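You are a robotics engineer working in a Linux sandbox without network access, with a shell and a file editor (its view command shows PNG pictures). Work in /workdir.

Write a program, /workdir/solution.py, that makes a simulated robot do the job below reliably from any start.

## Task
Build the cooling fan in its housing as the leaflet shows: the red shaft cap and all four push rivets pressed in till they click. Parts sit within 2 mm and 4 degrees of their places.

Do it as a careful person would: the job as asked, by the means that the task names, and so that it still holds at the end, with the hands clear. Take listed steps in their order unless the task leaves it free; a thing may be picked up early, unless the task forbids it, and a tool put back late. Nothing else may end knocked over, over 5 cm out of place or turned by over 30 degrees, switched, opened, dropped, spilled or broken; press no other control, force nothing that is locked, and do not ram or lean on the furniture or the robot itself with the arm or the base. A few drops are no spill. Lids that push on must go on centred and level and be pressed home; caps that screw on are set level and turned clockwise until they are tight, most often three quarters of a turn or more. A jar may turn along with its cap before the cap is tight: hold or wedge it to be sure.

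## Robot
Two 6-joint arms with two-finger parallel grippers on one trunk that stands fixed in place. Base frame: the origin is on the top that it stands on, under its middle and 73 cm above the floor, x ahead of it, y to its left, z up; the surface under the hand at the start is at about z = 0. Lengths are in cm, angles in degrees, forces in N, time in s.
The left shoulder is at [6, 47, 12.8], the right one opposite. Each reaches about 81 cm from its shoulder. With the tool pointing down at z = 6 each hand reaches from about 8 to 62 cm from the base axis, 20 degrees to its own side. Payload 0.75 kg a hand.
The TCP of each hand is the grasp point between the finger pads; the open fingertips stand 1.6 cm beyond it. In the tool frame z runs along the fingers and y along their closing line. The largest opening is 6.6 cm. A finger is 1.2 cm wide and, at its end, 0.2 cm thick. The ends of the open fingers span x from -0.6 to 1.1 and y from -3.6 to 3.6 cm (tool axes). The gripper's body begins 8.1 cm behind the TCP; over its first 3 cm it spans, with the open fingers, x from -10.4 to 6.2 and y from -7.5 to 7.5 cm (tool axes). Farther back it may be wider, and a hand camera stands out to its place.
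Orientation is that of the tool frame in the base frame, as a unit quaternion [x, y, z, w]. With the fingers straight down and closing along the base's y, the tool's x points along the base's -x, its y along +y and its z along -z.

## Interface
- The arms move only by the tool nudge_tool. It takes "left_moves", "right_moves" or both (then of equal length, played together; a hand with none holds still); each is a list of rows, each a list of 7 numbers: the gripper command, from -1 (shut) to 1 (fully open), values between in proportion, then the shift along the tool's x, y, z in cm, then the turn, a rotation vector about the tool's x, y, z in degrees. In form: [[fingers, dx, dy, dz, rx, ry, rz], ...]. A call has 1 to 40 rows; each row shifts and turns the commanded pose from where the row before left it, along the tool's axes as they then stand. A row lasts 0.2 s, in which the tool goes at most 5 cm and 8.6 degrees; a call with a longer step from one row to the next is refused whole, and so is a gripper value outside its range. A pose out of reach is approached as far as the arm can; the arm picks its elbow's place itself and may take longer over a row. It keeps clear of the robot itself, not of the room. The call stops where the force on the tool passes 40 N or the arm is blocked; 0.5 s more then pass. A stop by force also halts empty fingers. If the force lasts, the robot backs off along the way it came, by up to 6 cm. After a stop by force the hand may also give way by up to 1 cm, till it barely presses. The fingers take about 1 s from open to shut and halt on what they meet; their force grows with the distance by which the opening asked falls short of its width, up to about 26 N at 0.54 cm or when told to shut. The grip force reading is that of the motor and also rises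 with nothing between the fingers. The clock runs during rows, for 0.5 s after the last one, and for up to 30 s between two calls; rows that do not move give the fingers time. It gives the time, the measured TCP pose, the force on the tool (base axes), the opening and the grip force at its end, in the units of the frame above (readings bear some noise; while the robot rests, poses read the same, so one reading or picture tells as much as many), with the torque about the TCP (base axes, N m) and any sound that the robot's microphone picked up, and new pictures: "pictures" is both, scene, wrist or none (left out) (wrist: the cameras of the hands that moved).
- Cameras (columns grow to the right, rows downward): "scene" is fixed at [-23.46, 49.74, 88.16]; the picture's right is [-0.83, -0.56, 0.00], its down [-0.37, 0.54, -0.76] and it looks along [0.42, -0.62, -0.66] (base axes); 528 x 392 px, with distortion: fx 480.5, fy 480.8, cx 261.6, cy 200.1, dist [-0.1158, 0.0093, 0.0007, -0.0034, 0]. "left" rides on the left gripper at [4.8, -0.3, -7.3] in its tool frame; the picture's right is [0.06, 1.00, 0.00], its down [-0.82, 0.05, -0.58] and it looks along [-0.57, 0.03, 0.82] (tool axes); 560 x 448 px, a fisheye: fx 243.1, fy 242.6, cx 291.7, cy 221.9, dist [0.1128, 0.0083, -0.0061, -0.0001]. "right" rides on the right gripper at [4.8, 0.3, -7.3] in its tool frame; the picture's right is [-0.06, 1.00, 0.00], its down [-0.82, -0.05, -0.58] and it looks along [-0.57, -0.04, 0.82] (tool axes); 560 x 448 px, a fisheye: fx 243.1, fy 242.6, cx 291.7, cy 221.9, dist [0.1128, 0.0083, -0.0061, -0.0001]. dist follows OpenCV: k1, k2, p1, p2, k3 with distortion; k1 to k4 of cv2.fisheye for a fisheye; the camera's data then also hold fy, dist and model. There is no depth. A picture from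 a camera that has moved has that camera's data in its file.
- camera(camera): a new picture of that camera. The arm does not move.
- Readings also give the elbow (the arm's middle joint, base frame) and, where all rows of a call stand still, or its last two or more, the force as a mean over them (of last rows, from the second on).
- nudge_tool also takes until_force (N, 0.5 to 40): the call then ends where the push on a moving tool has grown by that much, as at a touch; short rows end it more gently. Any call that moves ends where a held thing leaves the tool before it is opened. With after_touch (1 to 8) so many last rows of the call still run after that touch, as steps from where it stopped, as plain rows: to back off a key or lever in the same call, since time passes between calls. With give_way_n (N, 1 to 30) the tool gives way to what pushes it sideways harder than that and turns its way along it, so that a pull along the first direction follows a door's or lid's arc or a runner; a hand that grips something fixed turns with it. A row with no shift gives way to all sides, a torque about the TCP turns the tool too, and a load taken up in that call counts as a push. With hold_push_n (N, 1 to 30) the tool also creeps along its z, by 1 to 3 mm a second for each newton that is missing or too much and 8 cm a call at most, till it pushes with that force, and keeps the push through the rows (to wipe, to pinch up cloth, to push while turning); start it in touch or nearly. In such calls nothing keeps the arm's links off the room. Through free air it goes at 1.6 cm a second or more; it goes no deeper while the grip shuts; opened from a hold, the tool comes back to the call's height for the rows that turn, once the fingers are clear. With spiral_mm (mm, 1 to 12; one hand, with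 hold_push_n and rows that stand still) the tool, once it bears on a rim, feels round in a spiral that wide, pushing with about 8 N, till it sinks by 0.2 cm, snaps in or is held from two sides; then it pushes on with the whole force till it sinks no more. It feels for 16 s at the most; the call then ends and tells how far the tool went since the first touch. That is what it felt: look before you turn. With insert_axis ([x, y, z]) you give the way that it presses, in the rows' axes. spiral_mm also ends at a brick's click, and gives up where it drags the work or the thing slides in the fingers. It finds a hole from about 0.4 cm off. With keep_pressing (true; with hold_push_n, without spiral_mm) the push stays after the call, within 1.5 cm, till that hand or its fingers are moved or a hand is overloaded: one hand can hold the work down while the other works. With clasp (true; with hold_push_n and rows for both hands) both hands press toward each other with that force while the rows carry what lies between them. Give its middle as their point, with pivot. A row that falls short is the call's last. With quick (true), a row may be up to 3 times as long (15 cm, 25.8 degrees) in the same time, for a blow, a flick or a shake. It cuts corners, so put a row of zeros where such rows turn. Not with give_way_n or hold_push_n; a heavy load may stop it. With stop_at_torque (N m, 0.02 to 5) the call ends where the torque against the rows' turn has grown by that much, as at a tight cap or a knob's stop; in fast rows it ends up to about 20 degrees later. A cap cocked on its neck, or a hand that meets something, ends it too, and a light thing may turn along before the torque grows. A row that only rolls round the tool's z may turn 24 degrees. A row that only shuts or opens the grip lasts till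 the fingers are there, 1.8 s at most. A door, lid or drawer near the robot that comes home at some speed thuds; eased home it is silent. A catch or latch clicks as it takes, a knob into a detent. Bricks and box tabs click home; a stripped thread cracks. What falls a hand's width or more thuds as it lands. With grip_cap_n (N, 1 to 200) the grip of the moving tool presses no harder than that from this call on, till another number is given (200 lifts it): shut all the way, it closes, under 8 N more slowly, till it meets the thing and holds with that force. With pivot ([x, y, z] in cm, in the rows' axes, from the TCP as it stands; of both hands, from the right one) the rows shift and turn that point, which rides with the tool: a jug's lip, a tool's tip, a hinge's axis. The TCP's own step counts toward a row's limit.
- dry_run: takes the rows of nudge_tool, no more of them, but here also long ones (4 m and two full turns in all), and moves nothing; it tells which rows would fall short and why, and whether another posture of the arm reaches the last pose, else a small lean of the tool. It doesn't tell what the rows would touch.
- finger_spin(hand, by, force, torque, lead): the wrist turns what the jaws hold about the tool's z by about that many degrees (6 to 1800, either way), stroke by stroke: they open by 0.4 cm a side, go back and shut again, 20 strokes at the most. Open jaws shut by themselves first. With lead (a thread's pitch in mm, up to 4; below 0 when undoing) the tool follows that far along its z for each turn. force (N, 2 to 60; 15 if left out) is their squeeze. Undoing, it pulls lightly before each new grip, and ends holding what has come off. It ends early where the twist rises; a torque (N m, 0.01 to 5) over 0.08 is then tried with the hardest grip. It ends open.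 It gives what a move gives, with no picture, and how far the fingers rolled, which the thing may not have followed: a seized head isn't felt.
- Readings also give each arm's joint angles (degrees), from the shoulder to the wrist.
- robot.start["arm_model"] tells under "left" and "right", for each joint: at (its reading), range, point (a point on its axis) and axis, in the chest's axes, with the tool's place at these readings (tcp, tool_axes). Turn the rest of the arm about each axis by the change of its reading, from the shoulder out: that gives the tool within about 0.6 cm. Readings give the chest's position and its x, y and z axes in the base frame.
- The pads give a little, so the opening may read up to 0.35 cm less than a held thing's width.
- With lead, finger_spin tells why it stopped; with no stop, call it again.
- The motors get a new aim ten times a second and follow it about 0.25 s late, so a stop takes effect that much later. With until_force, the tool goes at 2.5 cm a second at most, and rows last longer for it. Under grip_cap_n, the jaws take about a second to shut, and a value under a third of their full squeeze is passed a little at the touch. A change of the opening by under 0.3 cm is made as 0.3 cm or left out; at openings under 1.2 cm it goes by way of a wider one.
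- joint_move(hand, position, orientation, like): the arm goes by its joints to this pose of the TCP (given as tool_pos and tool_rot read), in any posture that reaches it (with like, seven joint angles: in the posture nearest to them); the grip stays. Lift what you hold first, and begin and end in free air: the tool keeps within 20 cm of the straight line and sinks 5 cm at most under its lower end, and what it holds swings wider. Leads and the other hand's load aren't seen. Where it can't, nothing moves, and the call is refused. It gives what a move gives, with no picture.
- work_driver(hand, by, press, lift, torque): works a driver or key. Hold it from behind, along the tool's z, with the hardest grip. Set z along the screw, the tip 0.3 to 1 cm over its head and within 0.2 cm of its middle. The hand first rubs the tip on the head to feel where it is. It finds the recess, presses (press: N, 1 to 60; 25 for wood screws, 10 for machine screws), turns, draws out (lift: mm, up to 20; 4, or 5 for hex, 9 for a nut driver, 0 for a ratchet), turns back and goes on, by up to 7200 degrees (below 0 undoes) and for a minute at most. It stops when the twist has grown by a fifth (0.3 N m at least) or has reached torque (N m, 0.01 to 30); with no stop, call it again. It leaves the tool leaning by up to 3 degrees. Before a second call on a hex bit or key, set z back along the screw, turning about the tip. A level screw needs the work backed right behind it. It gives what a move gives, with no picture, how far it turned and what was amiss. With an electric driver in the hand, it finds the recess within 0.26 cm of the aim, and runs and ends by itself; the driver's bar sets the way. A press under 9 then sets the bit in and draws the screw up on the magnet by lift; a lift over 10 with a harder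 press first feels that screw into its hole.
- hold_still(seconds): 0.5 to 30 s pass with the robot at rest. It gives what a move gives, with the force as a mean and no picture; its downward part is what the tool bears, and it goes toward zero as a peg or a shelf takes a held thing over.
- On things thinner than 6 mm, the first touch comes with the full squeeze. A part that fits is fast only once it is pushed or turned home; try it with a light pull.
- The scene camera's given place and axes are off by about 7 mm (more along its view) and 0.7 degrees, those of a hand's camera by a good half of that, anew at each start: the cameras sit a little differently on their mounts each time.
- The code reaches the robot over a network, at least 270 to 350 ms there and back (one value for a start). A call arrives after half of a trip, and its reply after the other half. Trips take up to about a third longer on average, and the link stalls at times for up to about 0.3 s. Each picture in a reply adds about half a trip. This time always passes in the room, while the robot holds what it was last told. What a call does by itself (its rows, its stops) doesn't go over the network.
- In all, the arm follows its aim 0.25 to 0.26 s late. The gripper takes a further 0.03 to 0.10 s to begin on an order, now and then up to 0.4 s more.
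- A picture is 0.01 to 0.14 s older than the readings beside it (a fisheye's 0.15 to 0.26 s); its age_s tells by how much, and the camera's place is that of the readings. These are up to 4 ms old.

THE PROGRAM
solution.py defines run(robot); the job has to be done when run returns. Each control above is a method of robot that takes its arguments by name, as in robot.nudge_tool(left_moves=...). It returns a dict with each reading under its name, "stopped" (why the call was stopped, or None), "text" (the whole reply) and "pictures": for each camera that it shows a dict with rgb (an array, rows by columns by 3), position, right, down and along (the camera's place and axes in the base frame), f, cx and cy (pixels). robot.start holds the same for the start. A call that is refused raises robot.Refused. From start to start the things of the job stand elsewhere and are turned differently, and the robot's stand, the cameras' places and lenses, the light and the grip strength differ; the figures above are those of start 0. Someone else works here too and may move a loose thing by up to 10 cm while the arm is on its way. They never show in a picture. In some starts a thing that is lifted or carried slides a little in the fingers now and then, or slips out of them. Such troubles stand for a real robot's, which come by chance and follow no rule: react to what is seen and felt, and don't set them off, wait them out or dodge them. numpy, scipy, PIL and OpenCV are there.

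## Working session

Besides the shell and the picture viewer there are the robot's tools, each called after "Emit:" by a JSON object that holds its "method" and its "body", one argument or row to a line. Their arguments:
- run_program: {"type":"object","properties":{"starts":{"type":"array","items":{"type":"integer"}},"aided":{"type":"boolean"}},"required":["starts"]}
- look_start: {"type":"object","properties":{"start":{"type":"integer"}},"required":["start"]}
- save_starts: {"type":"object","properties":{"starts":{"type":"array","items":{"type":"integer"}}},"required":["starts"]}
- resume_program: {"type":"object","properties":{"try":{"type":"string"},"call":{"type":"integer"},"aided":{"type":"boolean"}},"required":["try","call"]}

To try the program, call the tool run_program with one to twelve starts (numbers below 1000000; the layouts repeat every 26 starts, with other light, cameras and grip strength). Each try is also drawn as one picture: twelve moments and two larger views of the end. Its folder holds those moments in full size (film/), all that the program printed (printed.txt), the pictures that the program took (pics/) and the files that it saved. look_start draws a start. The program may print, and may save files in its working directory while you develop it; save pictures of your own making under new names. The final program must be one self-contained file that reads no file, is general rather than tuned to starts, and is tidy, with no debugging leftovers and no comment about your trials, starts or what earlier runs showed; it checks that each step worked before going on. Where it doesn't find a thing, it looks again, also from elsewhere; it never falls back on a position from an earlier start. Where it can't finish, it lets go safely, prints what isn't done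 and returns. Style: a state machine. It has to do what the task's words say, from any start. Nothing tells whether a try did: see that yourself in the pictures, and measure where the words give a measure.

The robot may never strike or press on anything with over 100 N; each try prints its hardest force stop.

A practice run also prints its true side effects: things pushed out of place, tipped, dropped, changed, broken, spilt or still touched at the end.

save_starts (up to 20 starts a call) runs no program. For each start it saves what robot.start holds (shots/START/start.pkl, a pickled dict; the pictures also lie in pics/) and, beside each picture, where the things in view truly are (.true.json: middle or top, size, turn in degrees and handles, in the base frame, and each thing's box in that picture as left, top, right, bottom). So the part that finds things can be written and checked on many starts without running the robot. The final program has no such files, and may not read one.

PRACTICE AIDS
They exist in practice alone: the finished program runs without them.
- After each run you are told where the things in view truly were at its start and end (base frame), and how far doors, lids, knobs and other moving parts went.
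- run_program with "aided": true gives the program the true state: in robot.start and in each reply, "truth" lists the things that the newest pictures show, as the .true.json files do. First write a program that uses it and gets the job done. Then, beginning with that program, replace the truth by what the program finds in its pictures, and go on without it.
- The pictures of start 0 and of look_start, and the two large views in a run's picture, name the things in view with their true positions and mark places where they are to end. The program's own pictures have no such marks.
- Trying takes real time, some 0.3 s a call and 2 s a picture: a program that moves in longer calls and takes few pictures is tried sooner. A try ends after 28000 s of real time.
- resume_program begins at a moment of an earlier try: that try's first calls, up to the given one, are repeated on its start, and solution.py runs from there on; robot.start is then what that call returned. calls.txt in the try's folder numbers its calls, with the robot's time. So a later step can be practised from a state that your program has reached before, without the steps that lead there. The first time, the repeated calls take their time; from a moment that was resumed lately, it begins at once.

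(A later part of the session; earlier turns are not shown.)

View /tmp/scenes0.png

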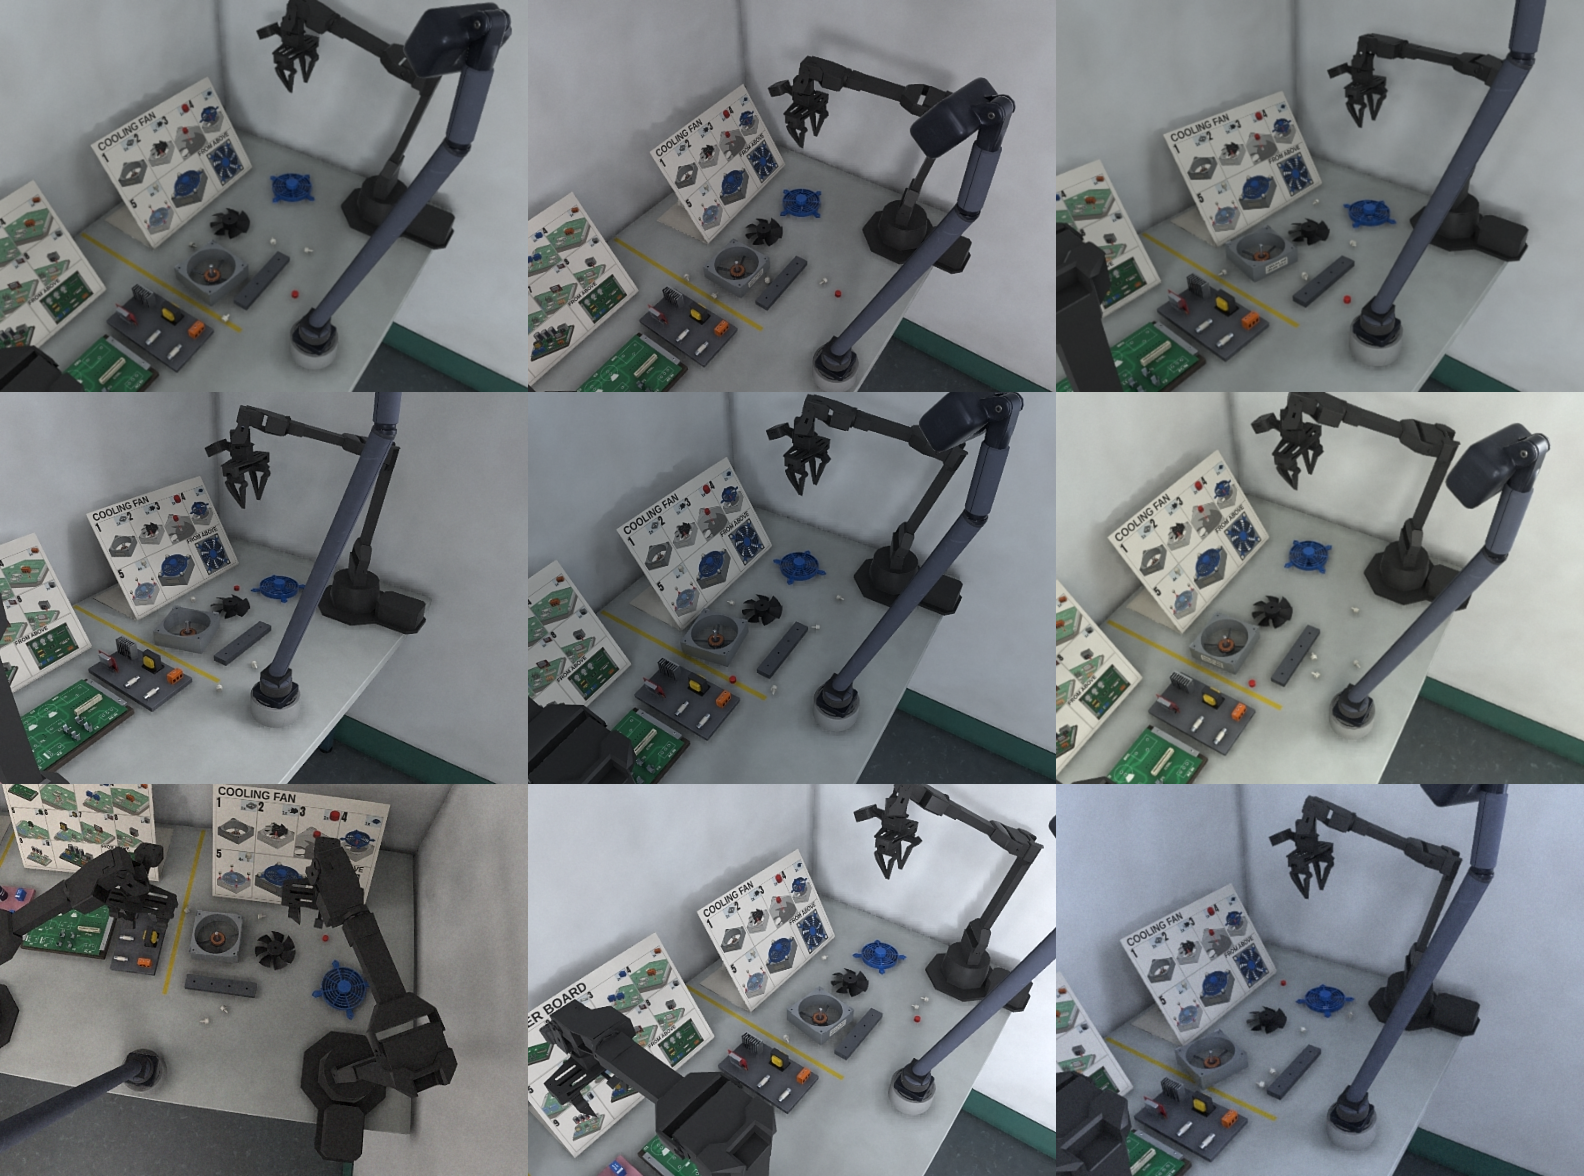

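View /tmp/scenes1.png

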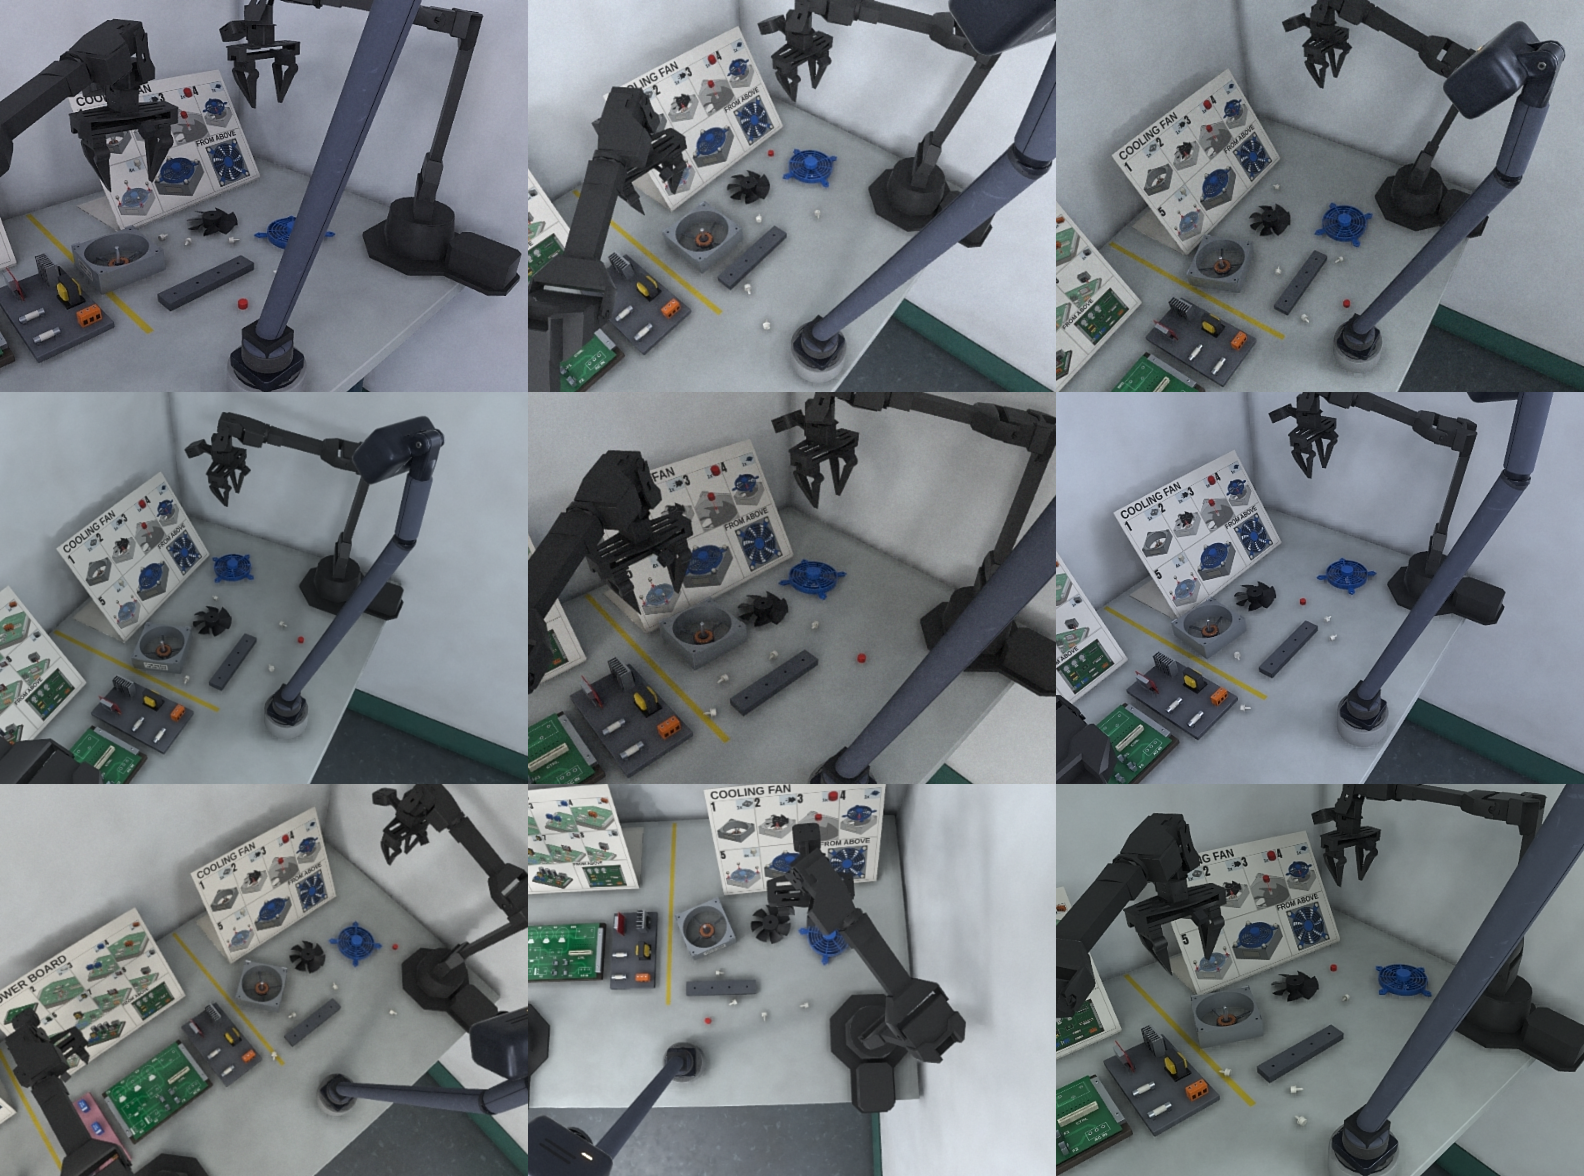

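View /tmp/scenes2.png

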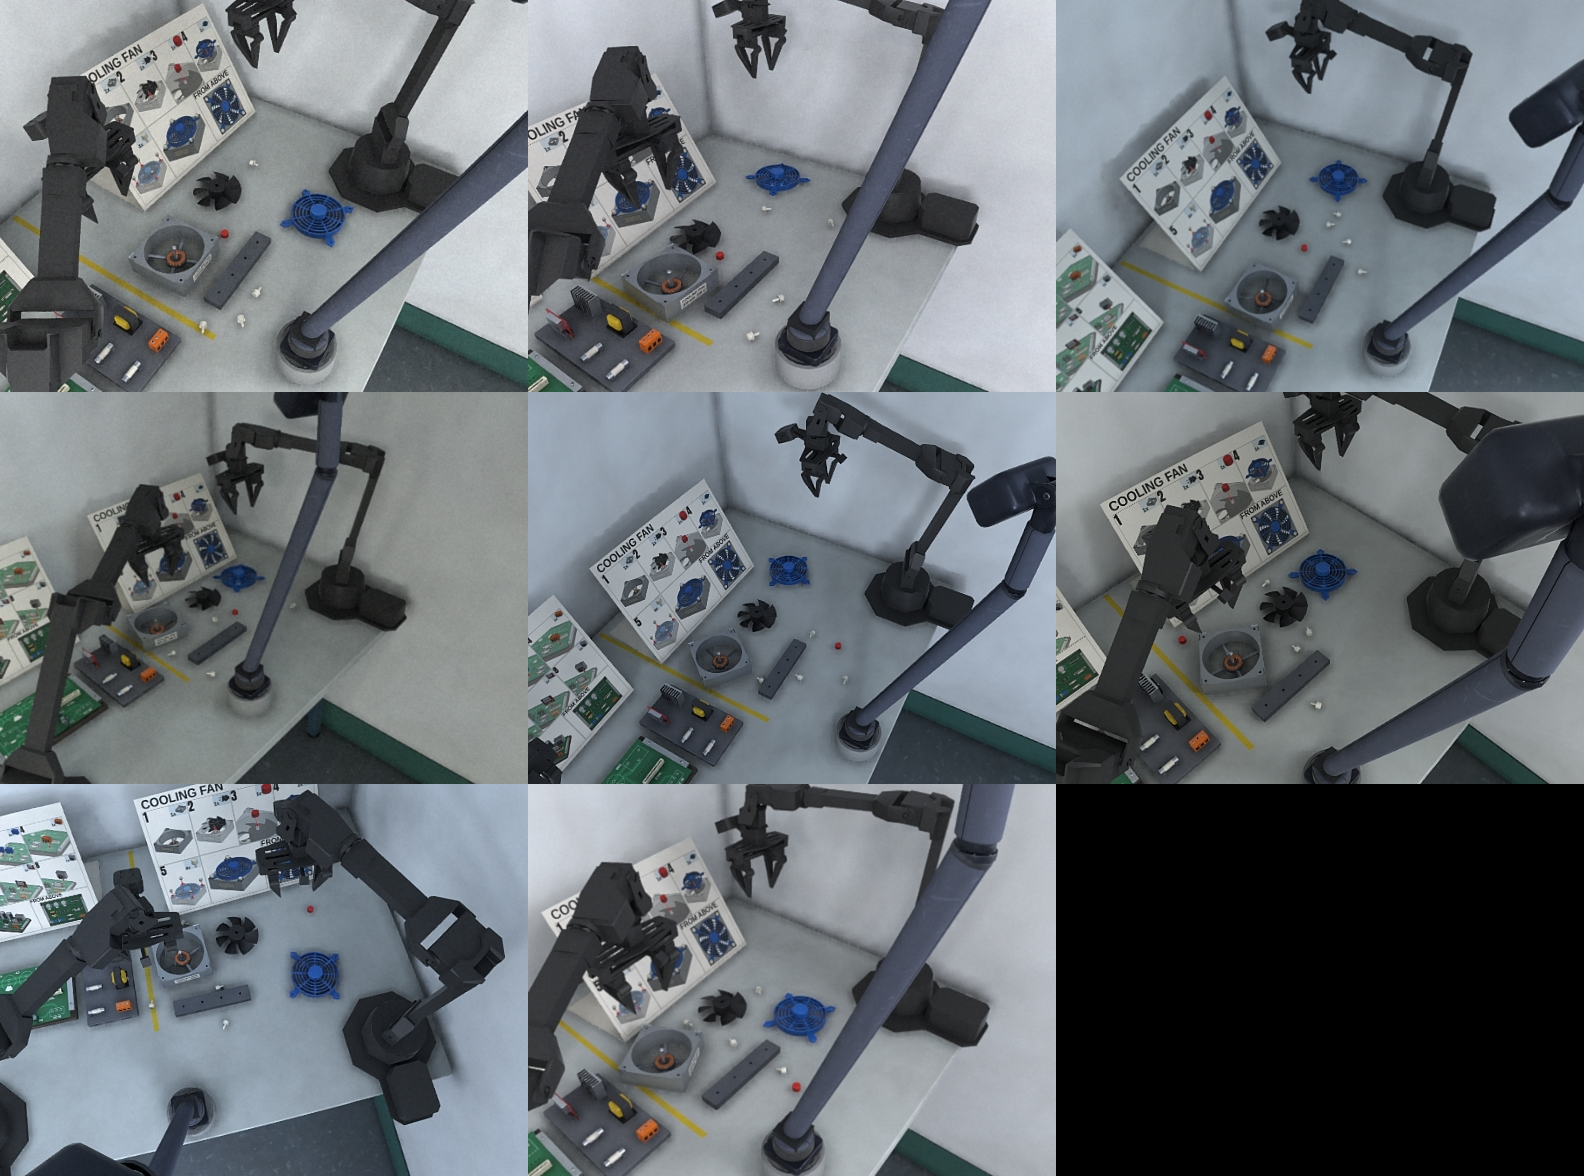

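```bash
mkdir -p /workdir/dev; cd /workdir; cat > dev/base0.py <<'E'
import numpy as np, pickle, time, os
from scipy.spatial.transform import Rotation as Rot
np.set_printoptions(precision=2,suppress=True,linewidth=160)
DOWN=np.diag([-1.,1,-1])
def rz(a): return Rot.from_euler('z',a,degrees=True).as_matrix()
def ry(a): return Rot.from_euler('y',a,degrees=True).as_matrix()
def rx(a): return Rot.from_euler('x',a,degrees=True).as_matrix()
class Dev:
    def __init__(s,robot):
        s.r=robot; s.last=robot.start; s.log=[('start',None,robot.start)]; s.grip={'left':1,'right':1}
    def pose(s,h='right'):
        return np.array(s.last[h+'_tool_pos']),Rot.from_quat(s.last[h+'_tool_rot']).as_matrix()
    def call(s,name,tag='',**k):
        try: o=getattr(s.r,name)(**k)
        except s.r.Refused as e:
            print('REFUSED',name,e); return None
        s.log.append((name,k,o))
        if 'right_tool_pos' in o: s.last=o
        return o
    def rows(s,p0,R0,p,R,g,step=3,ang=6):
        rv=Rot.from_matrix(R0.T@R).as_rotvec(degrees=True)
        n=int(max(1,np.ceil(np.linalg.norm(p-p0)/step),np.ceil(np.linalg.norm(rv)/ang)))
        out=[];Rc=R0
        for i in range(n):
            out.append([g]+list(Rc.T@(p-p0)/n)+list(rv/n)); Rc=Rc@Rot.from_rotvec(rv/n,degrees=True).as_matrix()
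        return [[float(v) for v in r] for r in out]
    def go(s,p,R,h='right',g=None,pics='none',step=3,ang=6,**k):
        if g is not None: s.grip[h]=g
        p=np.array(p,float); p0,R0=s.pose(h)
        rows=s.rows(p0,R0,p,R,s.grip[h],step,ang)
        o=s.call('nudge_tool',**{h+'_moves':rows},pictures=pics,**k)
        p1,R1=s.pose(h)
        print('go',p,'err',p1-p,Rot.from_matrix(R1@R.T).as_rotvec(degrees=True),'F',s.last[h+'_ft_force'],'t',s.last['t'],o and o['stopped'])
        return o
    def save(s):
        pickle.dump(s.log,open('log.pkl','wb'))
E
cat dev/base0.py > solution.py; cat >> solution.py <<'E'
def run(robot):
    d=Dev(robot)
    print(os.getcwd(), os.listdir('.'))
    T={t['name']:t for t in robot.start['truth']}
    print(list(robot.start.keys()))
    for i in range(3):
        o=d.call('nudge_tool',right_moves=[[1,0,0,0,0,0,0]],pictures='none'); print(d.pose()[0])
    print(o['text'])
    for y in (-12,-22,-32):
        d.go([42,y,20],ry(-25)@DOWN); d.call('camera',camera='right')
    o=d.go([38,-22,22],ry(-25)@DOWN,pics='wrist')
    print(o['text']); print(o['truth'])
    d.go([32,-22,16],DOWN)
    for n in ['fan housing','fan rotor','finger guard','shaft cap','push rivet']:
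        c=np.array(T[n]['centre'])
        yaw=np.degrees(np.arctan2(c[1]+47,c[0]-6))
        for z in (12,8):
            d.go([c[0],c[1],z],rz(yaw)@DOWN); d.call('camera',camera='right')
        d.go([c[0],c[1],12],rz(yaw)@DOWN)
    p,R=d.pose()
    for i in range(6):
        d.go(p+[0,0,2],R)
    for k in range(3):
      for i in range(6):
        r=[1,0,0,0,0,0,0]; r[1+k]=0.1
        o=d.call('nudge_tool',right_moves=[r],pictures='none'); print(k,d.pose()[0],o['right_joint angles'],o['right_ft_force'])
    o=d.go(p+[0,0,2],R,g=-1,pics='wrist')
    o=d.call('hold_still',seconds=1); print(o['text'])
    o=d.call('camera',camera='right'); print(o['text'],o.keys())
    o=d.call('dry_run',right_moves=[[1,0,0,-10,0,0,0],[1,0,0,-100,0,0,0]]); print(o)
    d.save()
E
```

```text
(no output)
```

Emit:
{"method": "run_program", "body": {
  "starts": [0],
  "aided": true
}}

```text
start 0: the program ran to its end; ended at 78 s after 64 calls; force stops 0; side effects: none; picture: runs/004_start0/film.png
truly, at the start (base frame, cm): fan housing middle [29.7, -3.3, 2.1], turned 82.0 degrees; fan rotor middle [37.2, -20.0, 1.2], turned -90.0 degrees; finger guard middle [31.7, -41.8, 1.4], turned -52.0 degrees; shaft cap middle [10.5, -9.7, 0.6], turned 146.0 degrees; push rivet middle [24.3, -21.1, 0.7], turned -47.0 degrees; push rivet middle [19.6, 4.3, 0.7], turned -92.0 degrees; push rivet middle [39.9, -8.2, 0.7], turned -178.0 degrees; push rivet middle [14.9, -23.2, 0.7], turned -159.0 degrees; pink parts pad middle [30.0, 55.5, 0.6], turned -90.0 degrees; power board leaflet middle [57.4, 35.0, 13.3], turned -90.0 degrees; control card middle [36.5, 17.9, 3.2], turned 180.0 degrees; cartridge fuse middle [28.5, 17.8, 1.7], turned -90.0 degrees; cartridge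 fuse middle [22.5, 17.8, 1.7], turned -90.0 degrees; grey parts pad middle [30.0, 14.5, 1.1], turned -90.0 degrees; finned rectifier middle [37.0, 11.3, 3.0], turned 0.0 degrees; cooling fan leaflet middle [56.9, -22.8, 13.3], turned -91.0 degrees
truly, at the end (base frame, cm): fan housing middle [29.7, -3.3, 2.1], turned 82.0 degrees; fan rotor middle [37.2, -20.0, 1.2], turned -90.0 degrees; finger guard middle [31.7, -41.8, 1.4], turned -52.0 degrees; shaft cap middle [10.5, -9.7, 0.6], turned 146.0 degrees; push rivet middle [24.3, -21.1, 0.7], turned -47.0 degrees; push rivet middle [19.6, 4.3, 0.7], turned -92.0 degrees; push rivet middle [39.9, -8.2, 0.7], turned -178.0 degrees; push rivet middle [14.9, -23.2, 0.7], turned -159.0 degrees; rivet rack middle [19.0, -9.0, 0.8], turned -90.0 degrees; pink parts pad middle [30.0, 55.5, 0.6], turned -90.0 degrees; power board leaflet middle [57.4, 35.0, 13.3], turned -90.0 degrees; control card middle [36.5, 17.9, 3.2], turned 180.0 degrees; cartridge fuse middle [28.5, 17.8, 1.7], turned -90.0 degrees; terminal block middle [22.0, 11.2, 2.0], turned -90.0 degrees; cartridge fuse middle [22.5, 17.8, 1.7], turned -90.0 degrees; grey parts pad middle [30.0, 14.5, 1.1], turned -90.0 degrees
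xt': 'right hand would fall short: row 2 (row 2: joint 5 at its end (1 is at the shoulder); short by 82.7 cm and 0.0 degrees; no clear posture reaches the last pose from here)', 'right hand would fall short': 'row 2 (row 2: joint 5 at its end (1 is at the shoulder); short by 82.7 cm and 0.0 degrees; no clear posture reaches the last pose from here)', 'truth': [{'name': 'fan housing', 'centre': [29.7, -3.3, 2.1], 'size': [12.4, 12.4, 4.2], 'yaw': 82.0, 'tilt': 0, 'foot_top_z': [0.0, 4.2]}, {'name': 'fan rotor', 'centre': [37.2, -20.0, 1.2], 'size': [10.7, 10.8, 2.4], 'yaw': -90.0, 'tilt': 0, 'foot_top_z': [0.0, 2.4]}, {'name': 'finger guard', 'centre': [31.7, -41.8, 1.4], 'size': [11.8, 11.8, 2.7], 'yaw': -52.0, 'tilt': 0, 'foot_top_z': [0.0, 2.7]}, {'name': 'shaft cap', 'centre': [10.5, -9.7, 0.6], 'size': [1.6, 1.6, 1.1], 'yaw': 146.0, 'tilt': 0, 'foot_top_z': [0.0, 1.1]}, {'name': 'push rivet', 'centre': [24.3, -21.1, 0.7], 'size': [1.3, 1.3, 2.1], 'yaw': -47.0, 'tilt': 90, 'foot_top_z': [0.0, 1.3]}, {'name': 'push rivet', 'centre': [19.6, 4.3, 0.7], 'size': [1.3, 1.3, 2.1], 'yaw': -92.0, 'tilt': 90, 'foot_top_z': [0.0, 1.3]}, {'name': 'push rivet', 'centre': [39.9, -8.2, 0.7], 'size': [1.3, 1.3, 2.1], 'yaw': -178.0, 'tilt': 90, 'foot_top_z': [0.0, 1.3]}, {'name': 'push rivet', 'centre': [14.9, -23.2, 0.7], 'size': [1.3, 1.3, 2.1], 'yaw': -159.0, 'tilt': 90, 'foot_top_z': [0.0, 1.3]}, {'name': 'rivet rack', 'centre': [19.0, -9.0, 0.8], 'size': [18.0, 3.6, 1.5], 'yaw': -90.0, 'tilt': 0, 'foot_top_z': [0.0, 1.5]}, {'name': 'pink parts pad', 'centre': [30.0, 55.5, 0.6], 'size': [12.0, 21.0, 1.2], 'yaw': -90.0, 'tilt': 0, 'foot_top_z': [0.0, 1.2]}, {'name': 'power board leaflet', 'centre': [57.4, 35.0, 13.3], 'size': [42.0, 19.3, 26.5], 'yaw': -90.0, 'tilt': 0, 'foot_top_z':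 [0.0, 26.5]}, {'name': 'control card', 'centre': [36.5, 17.9, 3.2], 'size': [5.4, 1.1, 4.0], 'yaw': 180.0, 'tilt': 5, 'foot_top_z': [1.1, 5.2]}, {'name': 'cartridge fuse', 'centre': [28.5, 17.8, 1.7], 'size': [3.8, 1.0, 1.0], 'yaw': -90.0, 'tilt': 0, 'foot_top_z': [1.2, 2.2]}, {'name': 'terminal block', 'centre': [22.0, 11.2, 2.0], 'size': [3.2, 1.6, 2.5], 'yaw': -90.0, 'tilt': 0, 'foot_top_z': [0.7, 3.2]}, {'name': 'cartridge fuse', 'centre': [22.5, 17.8, 1.7], 'size': [3.8, 1.0, 1.0], 'yaw': -90.0, 'tilt': 0, 'foot_top_z': [1.2, 2.2]}, {'name': 'grey parts pad', 'centre': [30.0, 14.5, 1.1], 'size': [12.0, 21.0, 2.1], 'yaw': -90.0, 'tilt': 0, 'foot_top_z': [0.0, 2.1]}], 'pictures': {}}
```

```bash
cd /workdir/runs/004_start0; ls . pics; cut -c1-330 printed.txt; head -20 calls.txt | cut -c1-200
```

```text
.:
calls.txt
film
film.png
log.pkl
pics
printed.txt
solution.py

pics:
000_left.json
000_left.png
000_right.json
000_right.png
000_scene.json
000_scene.png
006_right.json
006_right.png
008_right.json
008_right.png
010_right.json
010_right.png
012_right.json
012_right.png
016_right.json
016_right.png
018_right.json
018_right.png
022_right.json
022_right.png
024_right.json
024_right.png
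028_right.json
028_right.png
030_right.json
030_right.png
034_right.json
034_right.png
036_right.json
036_right.png
039_right.json
039_right.png
042_right.json
042_right.png
073_right.json
073_right.png
076_right.json
076_right.png
/workdir/runs/004_start0 ['.link', 'solution.py', 'printed.txt', 'pics']
['stopped', 'text', 't', 'left_tool_pos', 'left_tool_rot', 'left_ft_force', 'left_ft_torque', 'left_grip_width', 'left_grasp_force', 'left_joint angles', 'left_elbow', 'right_tool_pos', 'right_tool_rot', 'right_ft_force', 'right_ft_torque', 'right_grip_width', 'right_grasp_force', 'right_joint angles', 'right_elbow', 'chest posi
[ 33.57 -46.15  31.89]
[ 33.57 -46.15  31.89]
[ 33.57 -46.15  31.9 ]
t: 3.1
left_tool_pos: [39.43, 47.23, 20.18]
left_tool_rot: [0.0, 1.0, 0.001, -0.01]
left_ft_force: [-0.2, -0.4, -0.5]
left_mean force: [0.45, 0.3, -0.14]
left_ft_torque: [-0.02, -0.01, -0.02]
left_grip_width: 6.6
left_grasp_force: 0.1
left_joint angles: [-0.3, -3.7, 0.0, 99.4, -0.1, 85.5, -0.3]
left_elbow: [10.0, 47.0, 43.1]
right_tool_pos: [33.57, -46.15, 31.9]
right_tool_rot: [0.0, 1.0, -0.001, -0.009]
right_ft_force: [0.2, 0.2, -0.2]
right_mean force: [0.11, 0.01, -0.15]
right_ft_torque: [-0.02, 0.07, -0.03]
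right_grip_width: 6.6
right_grasp_force: 0.1
right_joint angles: [1.8, -12.8, 0.0, 86.4, -0.1, 107.4, 1.8]
right_elbow: [5.11, -47.0, 43.39]
right joints allow a turn about the tool's z of: [170.0, -170.0]
chest position: [0.0, -0.0, 12.8]
chest axes: [[1.0, 0.0, 0.0], [0.0, 1.0, 0.0], [0.0, 0.0, 1.0]]
go [ 42. -12.  20.] err [-0.02 -0.32 -0.42] [-1.17  0.51 -0.02] F [-4.3, -6.0, -1.4] t 6.7 None
go [ 42. -22.  20.] err [ 0.09  0.54 -0.31] [ 0.16 -0.07 -0.2 ] F [4.0, 4.7, 1.1] t 9.0 None
go [ 42. -32.  20.] err [ 0.11  0.06 -0.04] [0.34 0.04 0.07] F [4.5, 2.9, 1.1] t 11.3 None
go [ 38. -22.  22.] err [-0.32 -0.57  0.02] [ 0.01 -0.29  0.47] F [-2.9, -4.0, -2.8] t 13.6 None
t: 13.6
left_tool_pos: [39.42, 47.22, 20.18]
left_tool_rot: [0.0, 1.0, 0.001, -0.01]
left_ft_force: [0.0, 0.0, 0.3]
left_ft_torque: [0.01, 0.01, -0.04]
left_grip_width: 6.6
left_grasp_force: 0.1
left_joint angles: [-0.3, -3.7, 0.0, 99.4, -0.1, 85.5, -0.3]
left_elbow: [10.0, 47.0, 43.1]
right_tool_pos: [37.68, -22.57, 22.02]
right_tool_rot: [-0.004, 0.976, 0.001, 0.219]
right_ft_force: [-2.9, -4.0, -2.8]
right_ft_torque: [0.04, 0.03, 0.06]
right_grip_width: 6.6
right_grasp_force: 0.0
right_joint angles: [46.5, -4.2, 0.0, 100.1, -19.4, 67.2, 51.0]
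right_elbow: [8.6, -44.28, 43.21]
right joints allow a turn about the tool's z of: [120.0, -220.0]
chest position: [0.0, -0.0, 12.8]
chest axes: [[1.0, 0.0, 0.0], [0.0, 1.0, 0.0], [0.0, 0.0, 1.0]]
[{'name': 'fan housing', 'centre': [29.7, -3.3, 2.1], 'size': [12.4, 12.4, 4.2], 'yaw': 82.0, 'tilt': 0, 'foot_top_z': [0.0, 4.2]}, {'name': 'fan rotor', 'centre': [37.2, -20.0, 1.2], 'size': [10.7, 10.8, 2.4], 'yaw': -90.0, 'tilt': 0, 'foot_top_z': [0.0, 2.4]}, {'name': 'finger guard', 'centre': [31.7, -41.8, 1.4], 'size': [11.
go [ 32. -22.  16.] err [0.28 0.52 0.64] [ 0.34 -1.26 -0.34] F [0.3, 0.9, 2.1] t 15.6 None
go [29.7 -3.3 12. ] err [ 0.06 -0.55 -0.64] [-0.76  0.61 -0.6 ] F [-4.3, -6.5, -1.3] t 18.7 None
go [29.7 -3.3  8. ] err [0.21 0.27 0.55] [ 0.37 -0.18 -0.03] F [0.8, 0.4, 0.9] t 20.6 None
go [29.7 -3.3 12. ] err [-0.23 -0.31 -1.85] [-1.98  1.09  0.22] F [0.7, -0.4, -3.0] t 22.5 None
go [ 37.2 -20.   12. ] err [-0.04  0.54  0.51] [1.34 0.01 0.45] F [5.1, 4.2, 0.9] t 24.8 None
go [ 37.2 -20.    8. ] err [-0.03  0.17  0.88] [ 1.19 -0.9   0.45] F [1.0, 0.3, 1.9] t 26.6 None
go [ 37.2 -20.   12. ] err [-0.37 -0.3  -1.48] [-1.2   1.26 -0.02] F [-0.4, -1.1, -3.9] t 28.4 None
go [ 31.7 -41.8  12. ] err [0.3  0.34 0.58] [ 1.24 -0.91 -0.42] F [4.2, 1.9, -0.3] t 31.0 None
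go [ 31.7 -41.8   8. ] err [ 0.05 -0.04  0.38] [ 0.17 -0.56  0.15] F [1.1, 0.3, 2.4] t 33.0 None
go [ 31.7 -41.8  12. ] err [-0.42 -0.19 -0.89] [-0.24  1.24  0.15] F [0.0, -0.1, -2.7] t 34.8 None
go [10.5 -9.7 12. ] err [ 3.69 -5.02 -0.2 ] [ -0.79  -1.01 -11.67] F [-0.7, -4.6, -2.0] t 38.1 None
go [10.5 -9.7  8. ] err [ 3.7  -4.99  3.82] [ -0.72  -1.1  -11.51] F [-1.3, -4.8, -1.0] t 39.9 None
go [10.5 -9.7 12. ] err [ 3.72 -4.95 -0.19] [ -0.72  -1.1  -11.51] F [-0.3, -4.5, -1.4] t 41.5 None
go [ 14.9 -23.2  12. ] err [-0.02  0.68  0.1 ] [0.   0.   0.97] F [0.7, 4.1, -0.4] t 43.0 None
go [ 14.9 -23.2   8. ] err [-0.11 -0.07  0.51] [ 0.93 -0.33  0.71] F [0.0, 1.1, 2.0] t 44.8 None
go [ 14.9 -23.2  12. ] err [-0.09 -0.44 -0.95] [-1.72  0.48 -0.43] F [-0.5, 0.1, -3.0] t 46.7 None
go [ 14.81 -23.64  13.05] err [-0.01 -0.1  -0.08] [-0.06  0.09 -0.  ] F [-0.6, 0.6, -3.3] t 47.8 None
go [ 14.81 -23.64  13.05] err [0.03 0.01 0.22] [-0.   -0.   -0.09] F [-0.5, -1.1, -3.2] t 48.9 None
go [ 14.81 -23.64  13.05] err [0.04 0.09 0.21] [ 0.32 -0.06 -0.09] F [-1.3, -0.5, -0.2] t 49.9 None
go [ 14.81 -23.64  13.05] err [0.14 0.27 0.22] [ 0.86 -0.24 -0.16] F [0.3, 1.3, 1.0] t 51.1 None
go [ 14.81 -23.64  13.05] err [0.13 0.14 0.16] [ 0.54 -0.18 -0.09] F [1.0, 1.5, 1.0] t 52.2 None
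go [ 14.81 -23.64  13.05] err [ 0.07 -0.04  0.06] [ 0.06 -0.1  -0.09] F [-0.2, 0.5, 2.4] t 53.2 None
0 [ 14.82 -23.79  13.  ] [69.3, -16.1, 0.0, 126.2, -0.2, 72.1, 0.4] [1.6, 2.1, 1.4]
0 [ 14.78 -23.9   12.91] [69.3, -16.1, 0.0, 126.4, -0.2, 72.1, 0.4] [1.5, 3.1, 1.7]
0 [ 14.76 -23.93  12.88] [69.3, -16.1, 0.0, 126.5, -0.2, 72.1, 0.4] [0.5, 3.6, 1.0]
0 [ 14.73 -24.03  12.86] [69.4, -16.2, 0.0, 126.6, -0.2, 72.2, 0.4] [2.0, 4.8, 0.3]
0 [ 14.68 -24.14  12.84] [69.4, -16.4, 0.0, 126.8, -0.2, 72.2, 0.4] [1.7, 4.5, 0.0]
0 [ 14.63 -24.25  12.86] [69.4, -16.7, 0.0, 127.0, -0.2, 72.2, 0.4] [2.6, 3.6, 0.2]
1 [ 14.62 -24.27  12.85] [69.4, -16.7, 0.0, 127.1, -0.2, 72.2, 0.4] [1.7, 4.1, -1.1]
1 [ 14.55 -24.24  12.87] [69.5, -16.7, 0.0, 127.1, -0.2, 72.2, 0.6] [1.7, 4.2, 0.1]
1 [ 14.45 -24.21  12.84] [69.8, -16.7, 0.0, 127.1, -0.2, 72.2, 0.9] [1.7, 2.0, -0.1]
1 [ 14.37 -24.19  12.85] [70.0, -16.7, 0.0, 127.1, -0.2, 72.2, 1.1] [1.1, 1.6, 0.5]
1 [ 14.29 -24.19  12.83] [70.2, -16.8, 0.0, 127.1, -0.2, 72.2, 1.3] [1.1, 0.6, -0.1]
1 [ 14.18 -24.15  12.85] [70.5, -16.8, 0.0, 127.2, -0.2, 72.2, 1.6] [2.4, 3.7, -0.2]
2 [ 14.18 -24.13  12.84] [70.5, -16.8, 0.0, 127.2, -0.2, 72.2, 1.6] [1.1, 4.1, 1.9]
2 [ 14.18 -24.12  12.75] [70.5, -16.8, 0.0, 127.3, -0.2, 71.9, 1.6] [1.1, 2.8, 0.6]
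2 [ 14.19 -24.09  12.73] [70.5, -16.8, 0.0, 127.3, -0.2, 71.8, 1.6] [1.6, 2.3, 1.6]
2 [ 14.13 -24.1   12.63] [70.6, -16.8, 0.0, 127.6, -0.2, 71.5, 1.7] [1.2, 2.8, 1.6]
2 [ 14.14 -24.05  12.59] [70.6, -16.8, 0.0, 127.6, -0.2, 71.2, 1.7] [0.9, 0.6, 2.2]
2 [ 14.14 -24.15  12.51] [70.6, -16.8, 0.0, 127.9, -0.2, 71.2, 1.7] [1.6, 2.6, 2.0]
go [ 14.81 -23.64  13.05] err [-0.36 -0.34 -0.43] [-0.73  0.05 -0.09] F [-2.0, -2.9, -1.5] t 74.6 None
t: 76.6
left_tool_pos: [39.42, 47.18, 20.18]
left_tool_rot: [0.0, 1.0, 0.002, -0.011]
left_ft_force: [1.0, 0.6, -0.9]
left_mean force: [0.14, -0.18, -0.21]
left_ft_torque: [0.01, 0.02, 0.0]
left_grip_width: 6.6
left_grasp_force: 0.0
left_joint angles: [-0.2, -3.7, 0.0, 99.4, -0.2, 85.5, -0.2]
left_elbow: [10.0, 47.0, 43.1]
right_tool_pos: [14.47, -23.95, 12.65]
right_tool_rot: [-0.566, 0.824, -0.015, -0.015]
right_ft_force: [-2.7, -3.1, -1.7]
right_mean force: [-1.7, -2.65, -1.85]
right_ft_torque: [0.05, -0.01, -0.02]
right_grip_width: 0.0
right_grasp_force: 18.0
right_joint angles: [70.1, -16.1, 0.0, 127.0, -0.4, 71.6, 1.1]
right_elbow: [5.09, -49.5, 43.3]
chest position: [0.0, -0.0, 12.8]
chest axes: [[1.0, 0.0, 0.0], [0.0, 1.0, 0.0], [0.0, 0.0, 1.0]]
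taken dict_keys(['stopped', 'text', 'taken', 'truth', 'pictures'])
{'stopped': None, 'text': 'right hand would fall short: row 2 (row 2: joint 5 at its end (1 is at the shoulder); short by 82.7 cm and 0.0 degrees; no clear posture reaches the last pose from here)', 'right hand would fall short': 'row 2 (row 2: joint 5 at its end (1 is at the shoulder); short by 82.7 cm and 0.0 degrees; no clear
1 0.9 s nudge_tool
2 2.0 s nudge_tool
3 3.1 s nudge_tool
4 6.7 s nudge_tool
5 7.1 s camera
6 9.0 s nudge_tool
7 9.4 s camera
8 11.3 s nudge_tool
9 11.7 s camera
10 13.6 s nudge_tool
11 15.6 s nudge_tool
12 18.7 s nudge_tool
13 19.1 s camera
14 20.6 s nudge_tool
15 21.0 s camera
16 22.5 s nudge_tool
17 24.8 s nudge_tool
18 25.1 s camera
19 26.6 s nudge_tool
20 26.9 s camera
```

```bash
cd /workdir; cat > dev/mont.py <<'E'
import sys,cv2,numpy as np
# usage: mont.py out cols scale [rot] [crop=x0,y0,x1,y1] files
out,cols,sc=sys.argv[1],int(sys.argv[2]),float(sys.argv[3]); a=sys.argv[4:]
rot='rot' in a; crop=[x for x in a if x.startswith('crop=')]; gam=[x for x in a if x.startswith('gamma=')]
fs=[x for x in a if x.endswith('.png')]
ims=[]
for f in fs:
    im=cv2.imread(f)
    if crop:
        x0,y0,x1,y1=map(int,crop[0][5:].split(',')); im=im[y0:y1,x0:x1]
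    if rot: im=im[::-1,::-1]
    if gam: im=(255*(im/255.)**float(gam[0][6:])).astype(np.uint8)
    im=cv2.resize(im,None,fx=sc,fy=sc,interpolation=cv2.INTER_CUBIC if sc>1 else cv2.INTER_AREA)
    cv2.putText(im,f.split('/')[-1][:-4],(3,12),0,0.45,(0,255,255),1)
    ims.append(im)
h=max(i.shape[0] for i in ims);w=max(i.shape[1] for i in ims)
ims=[np.pad(i,((0,h-i.shape[0]),(0,w-i.shape[1]),(0,0))) for i in ims]
while len(ims)%cols: ims.append(np.zeros_like(ims[0]))
cv2.imwrite(out,np.vstack([np.hstack(ims[i:i+cols]) for i in range(0,len(ims),cols)]))
E
P=runs/004_start0/pics; python3 dev/mont.py /tmp/a.png 2 1.7 rot $P/006_right.png $P/008_right.png $P/010_right.png $P/012_right.png;  python3 dev/mont.py /tmp/b.png 3 1.1 $P/016_right.png $P/018_right.png $P/022_right.png $P/024_right.png $P/028_right.png $P/030_right.png $P/034_right.png $P/042_right.png $P/076_right.png
```

```text
(no output)
```

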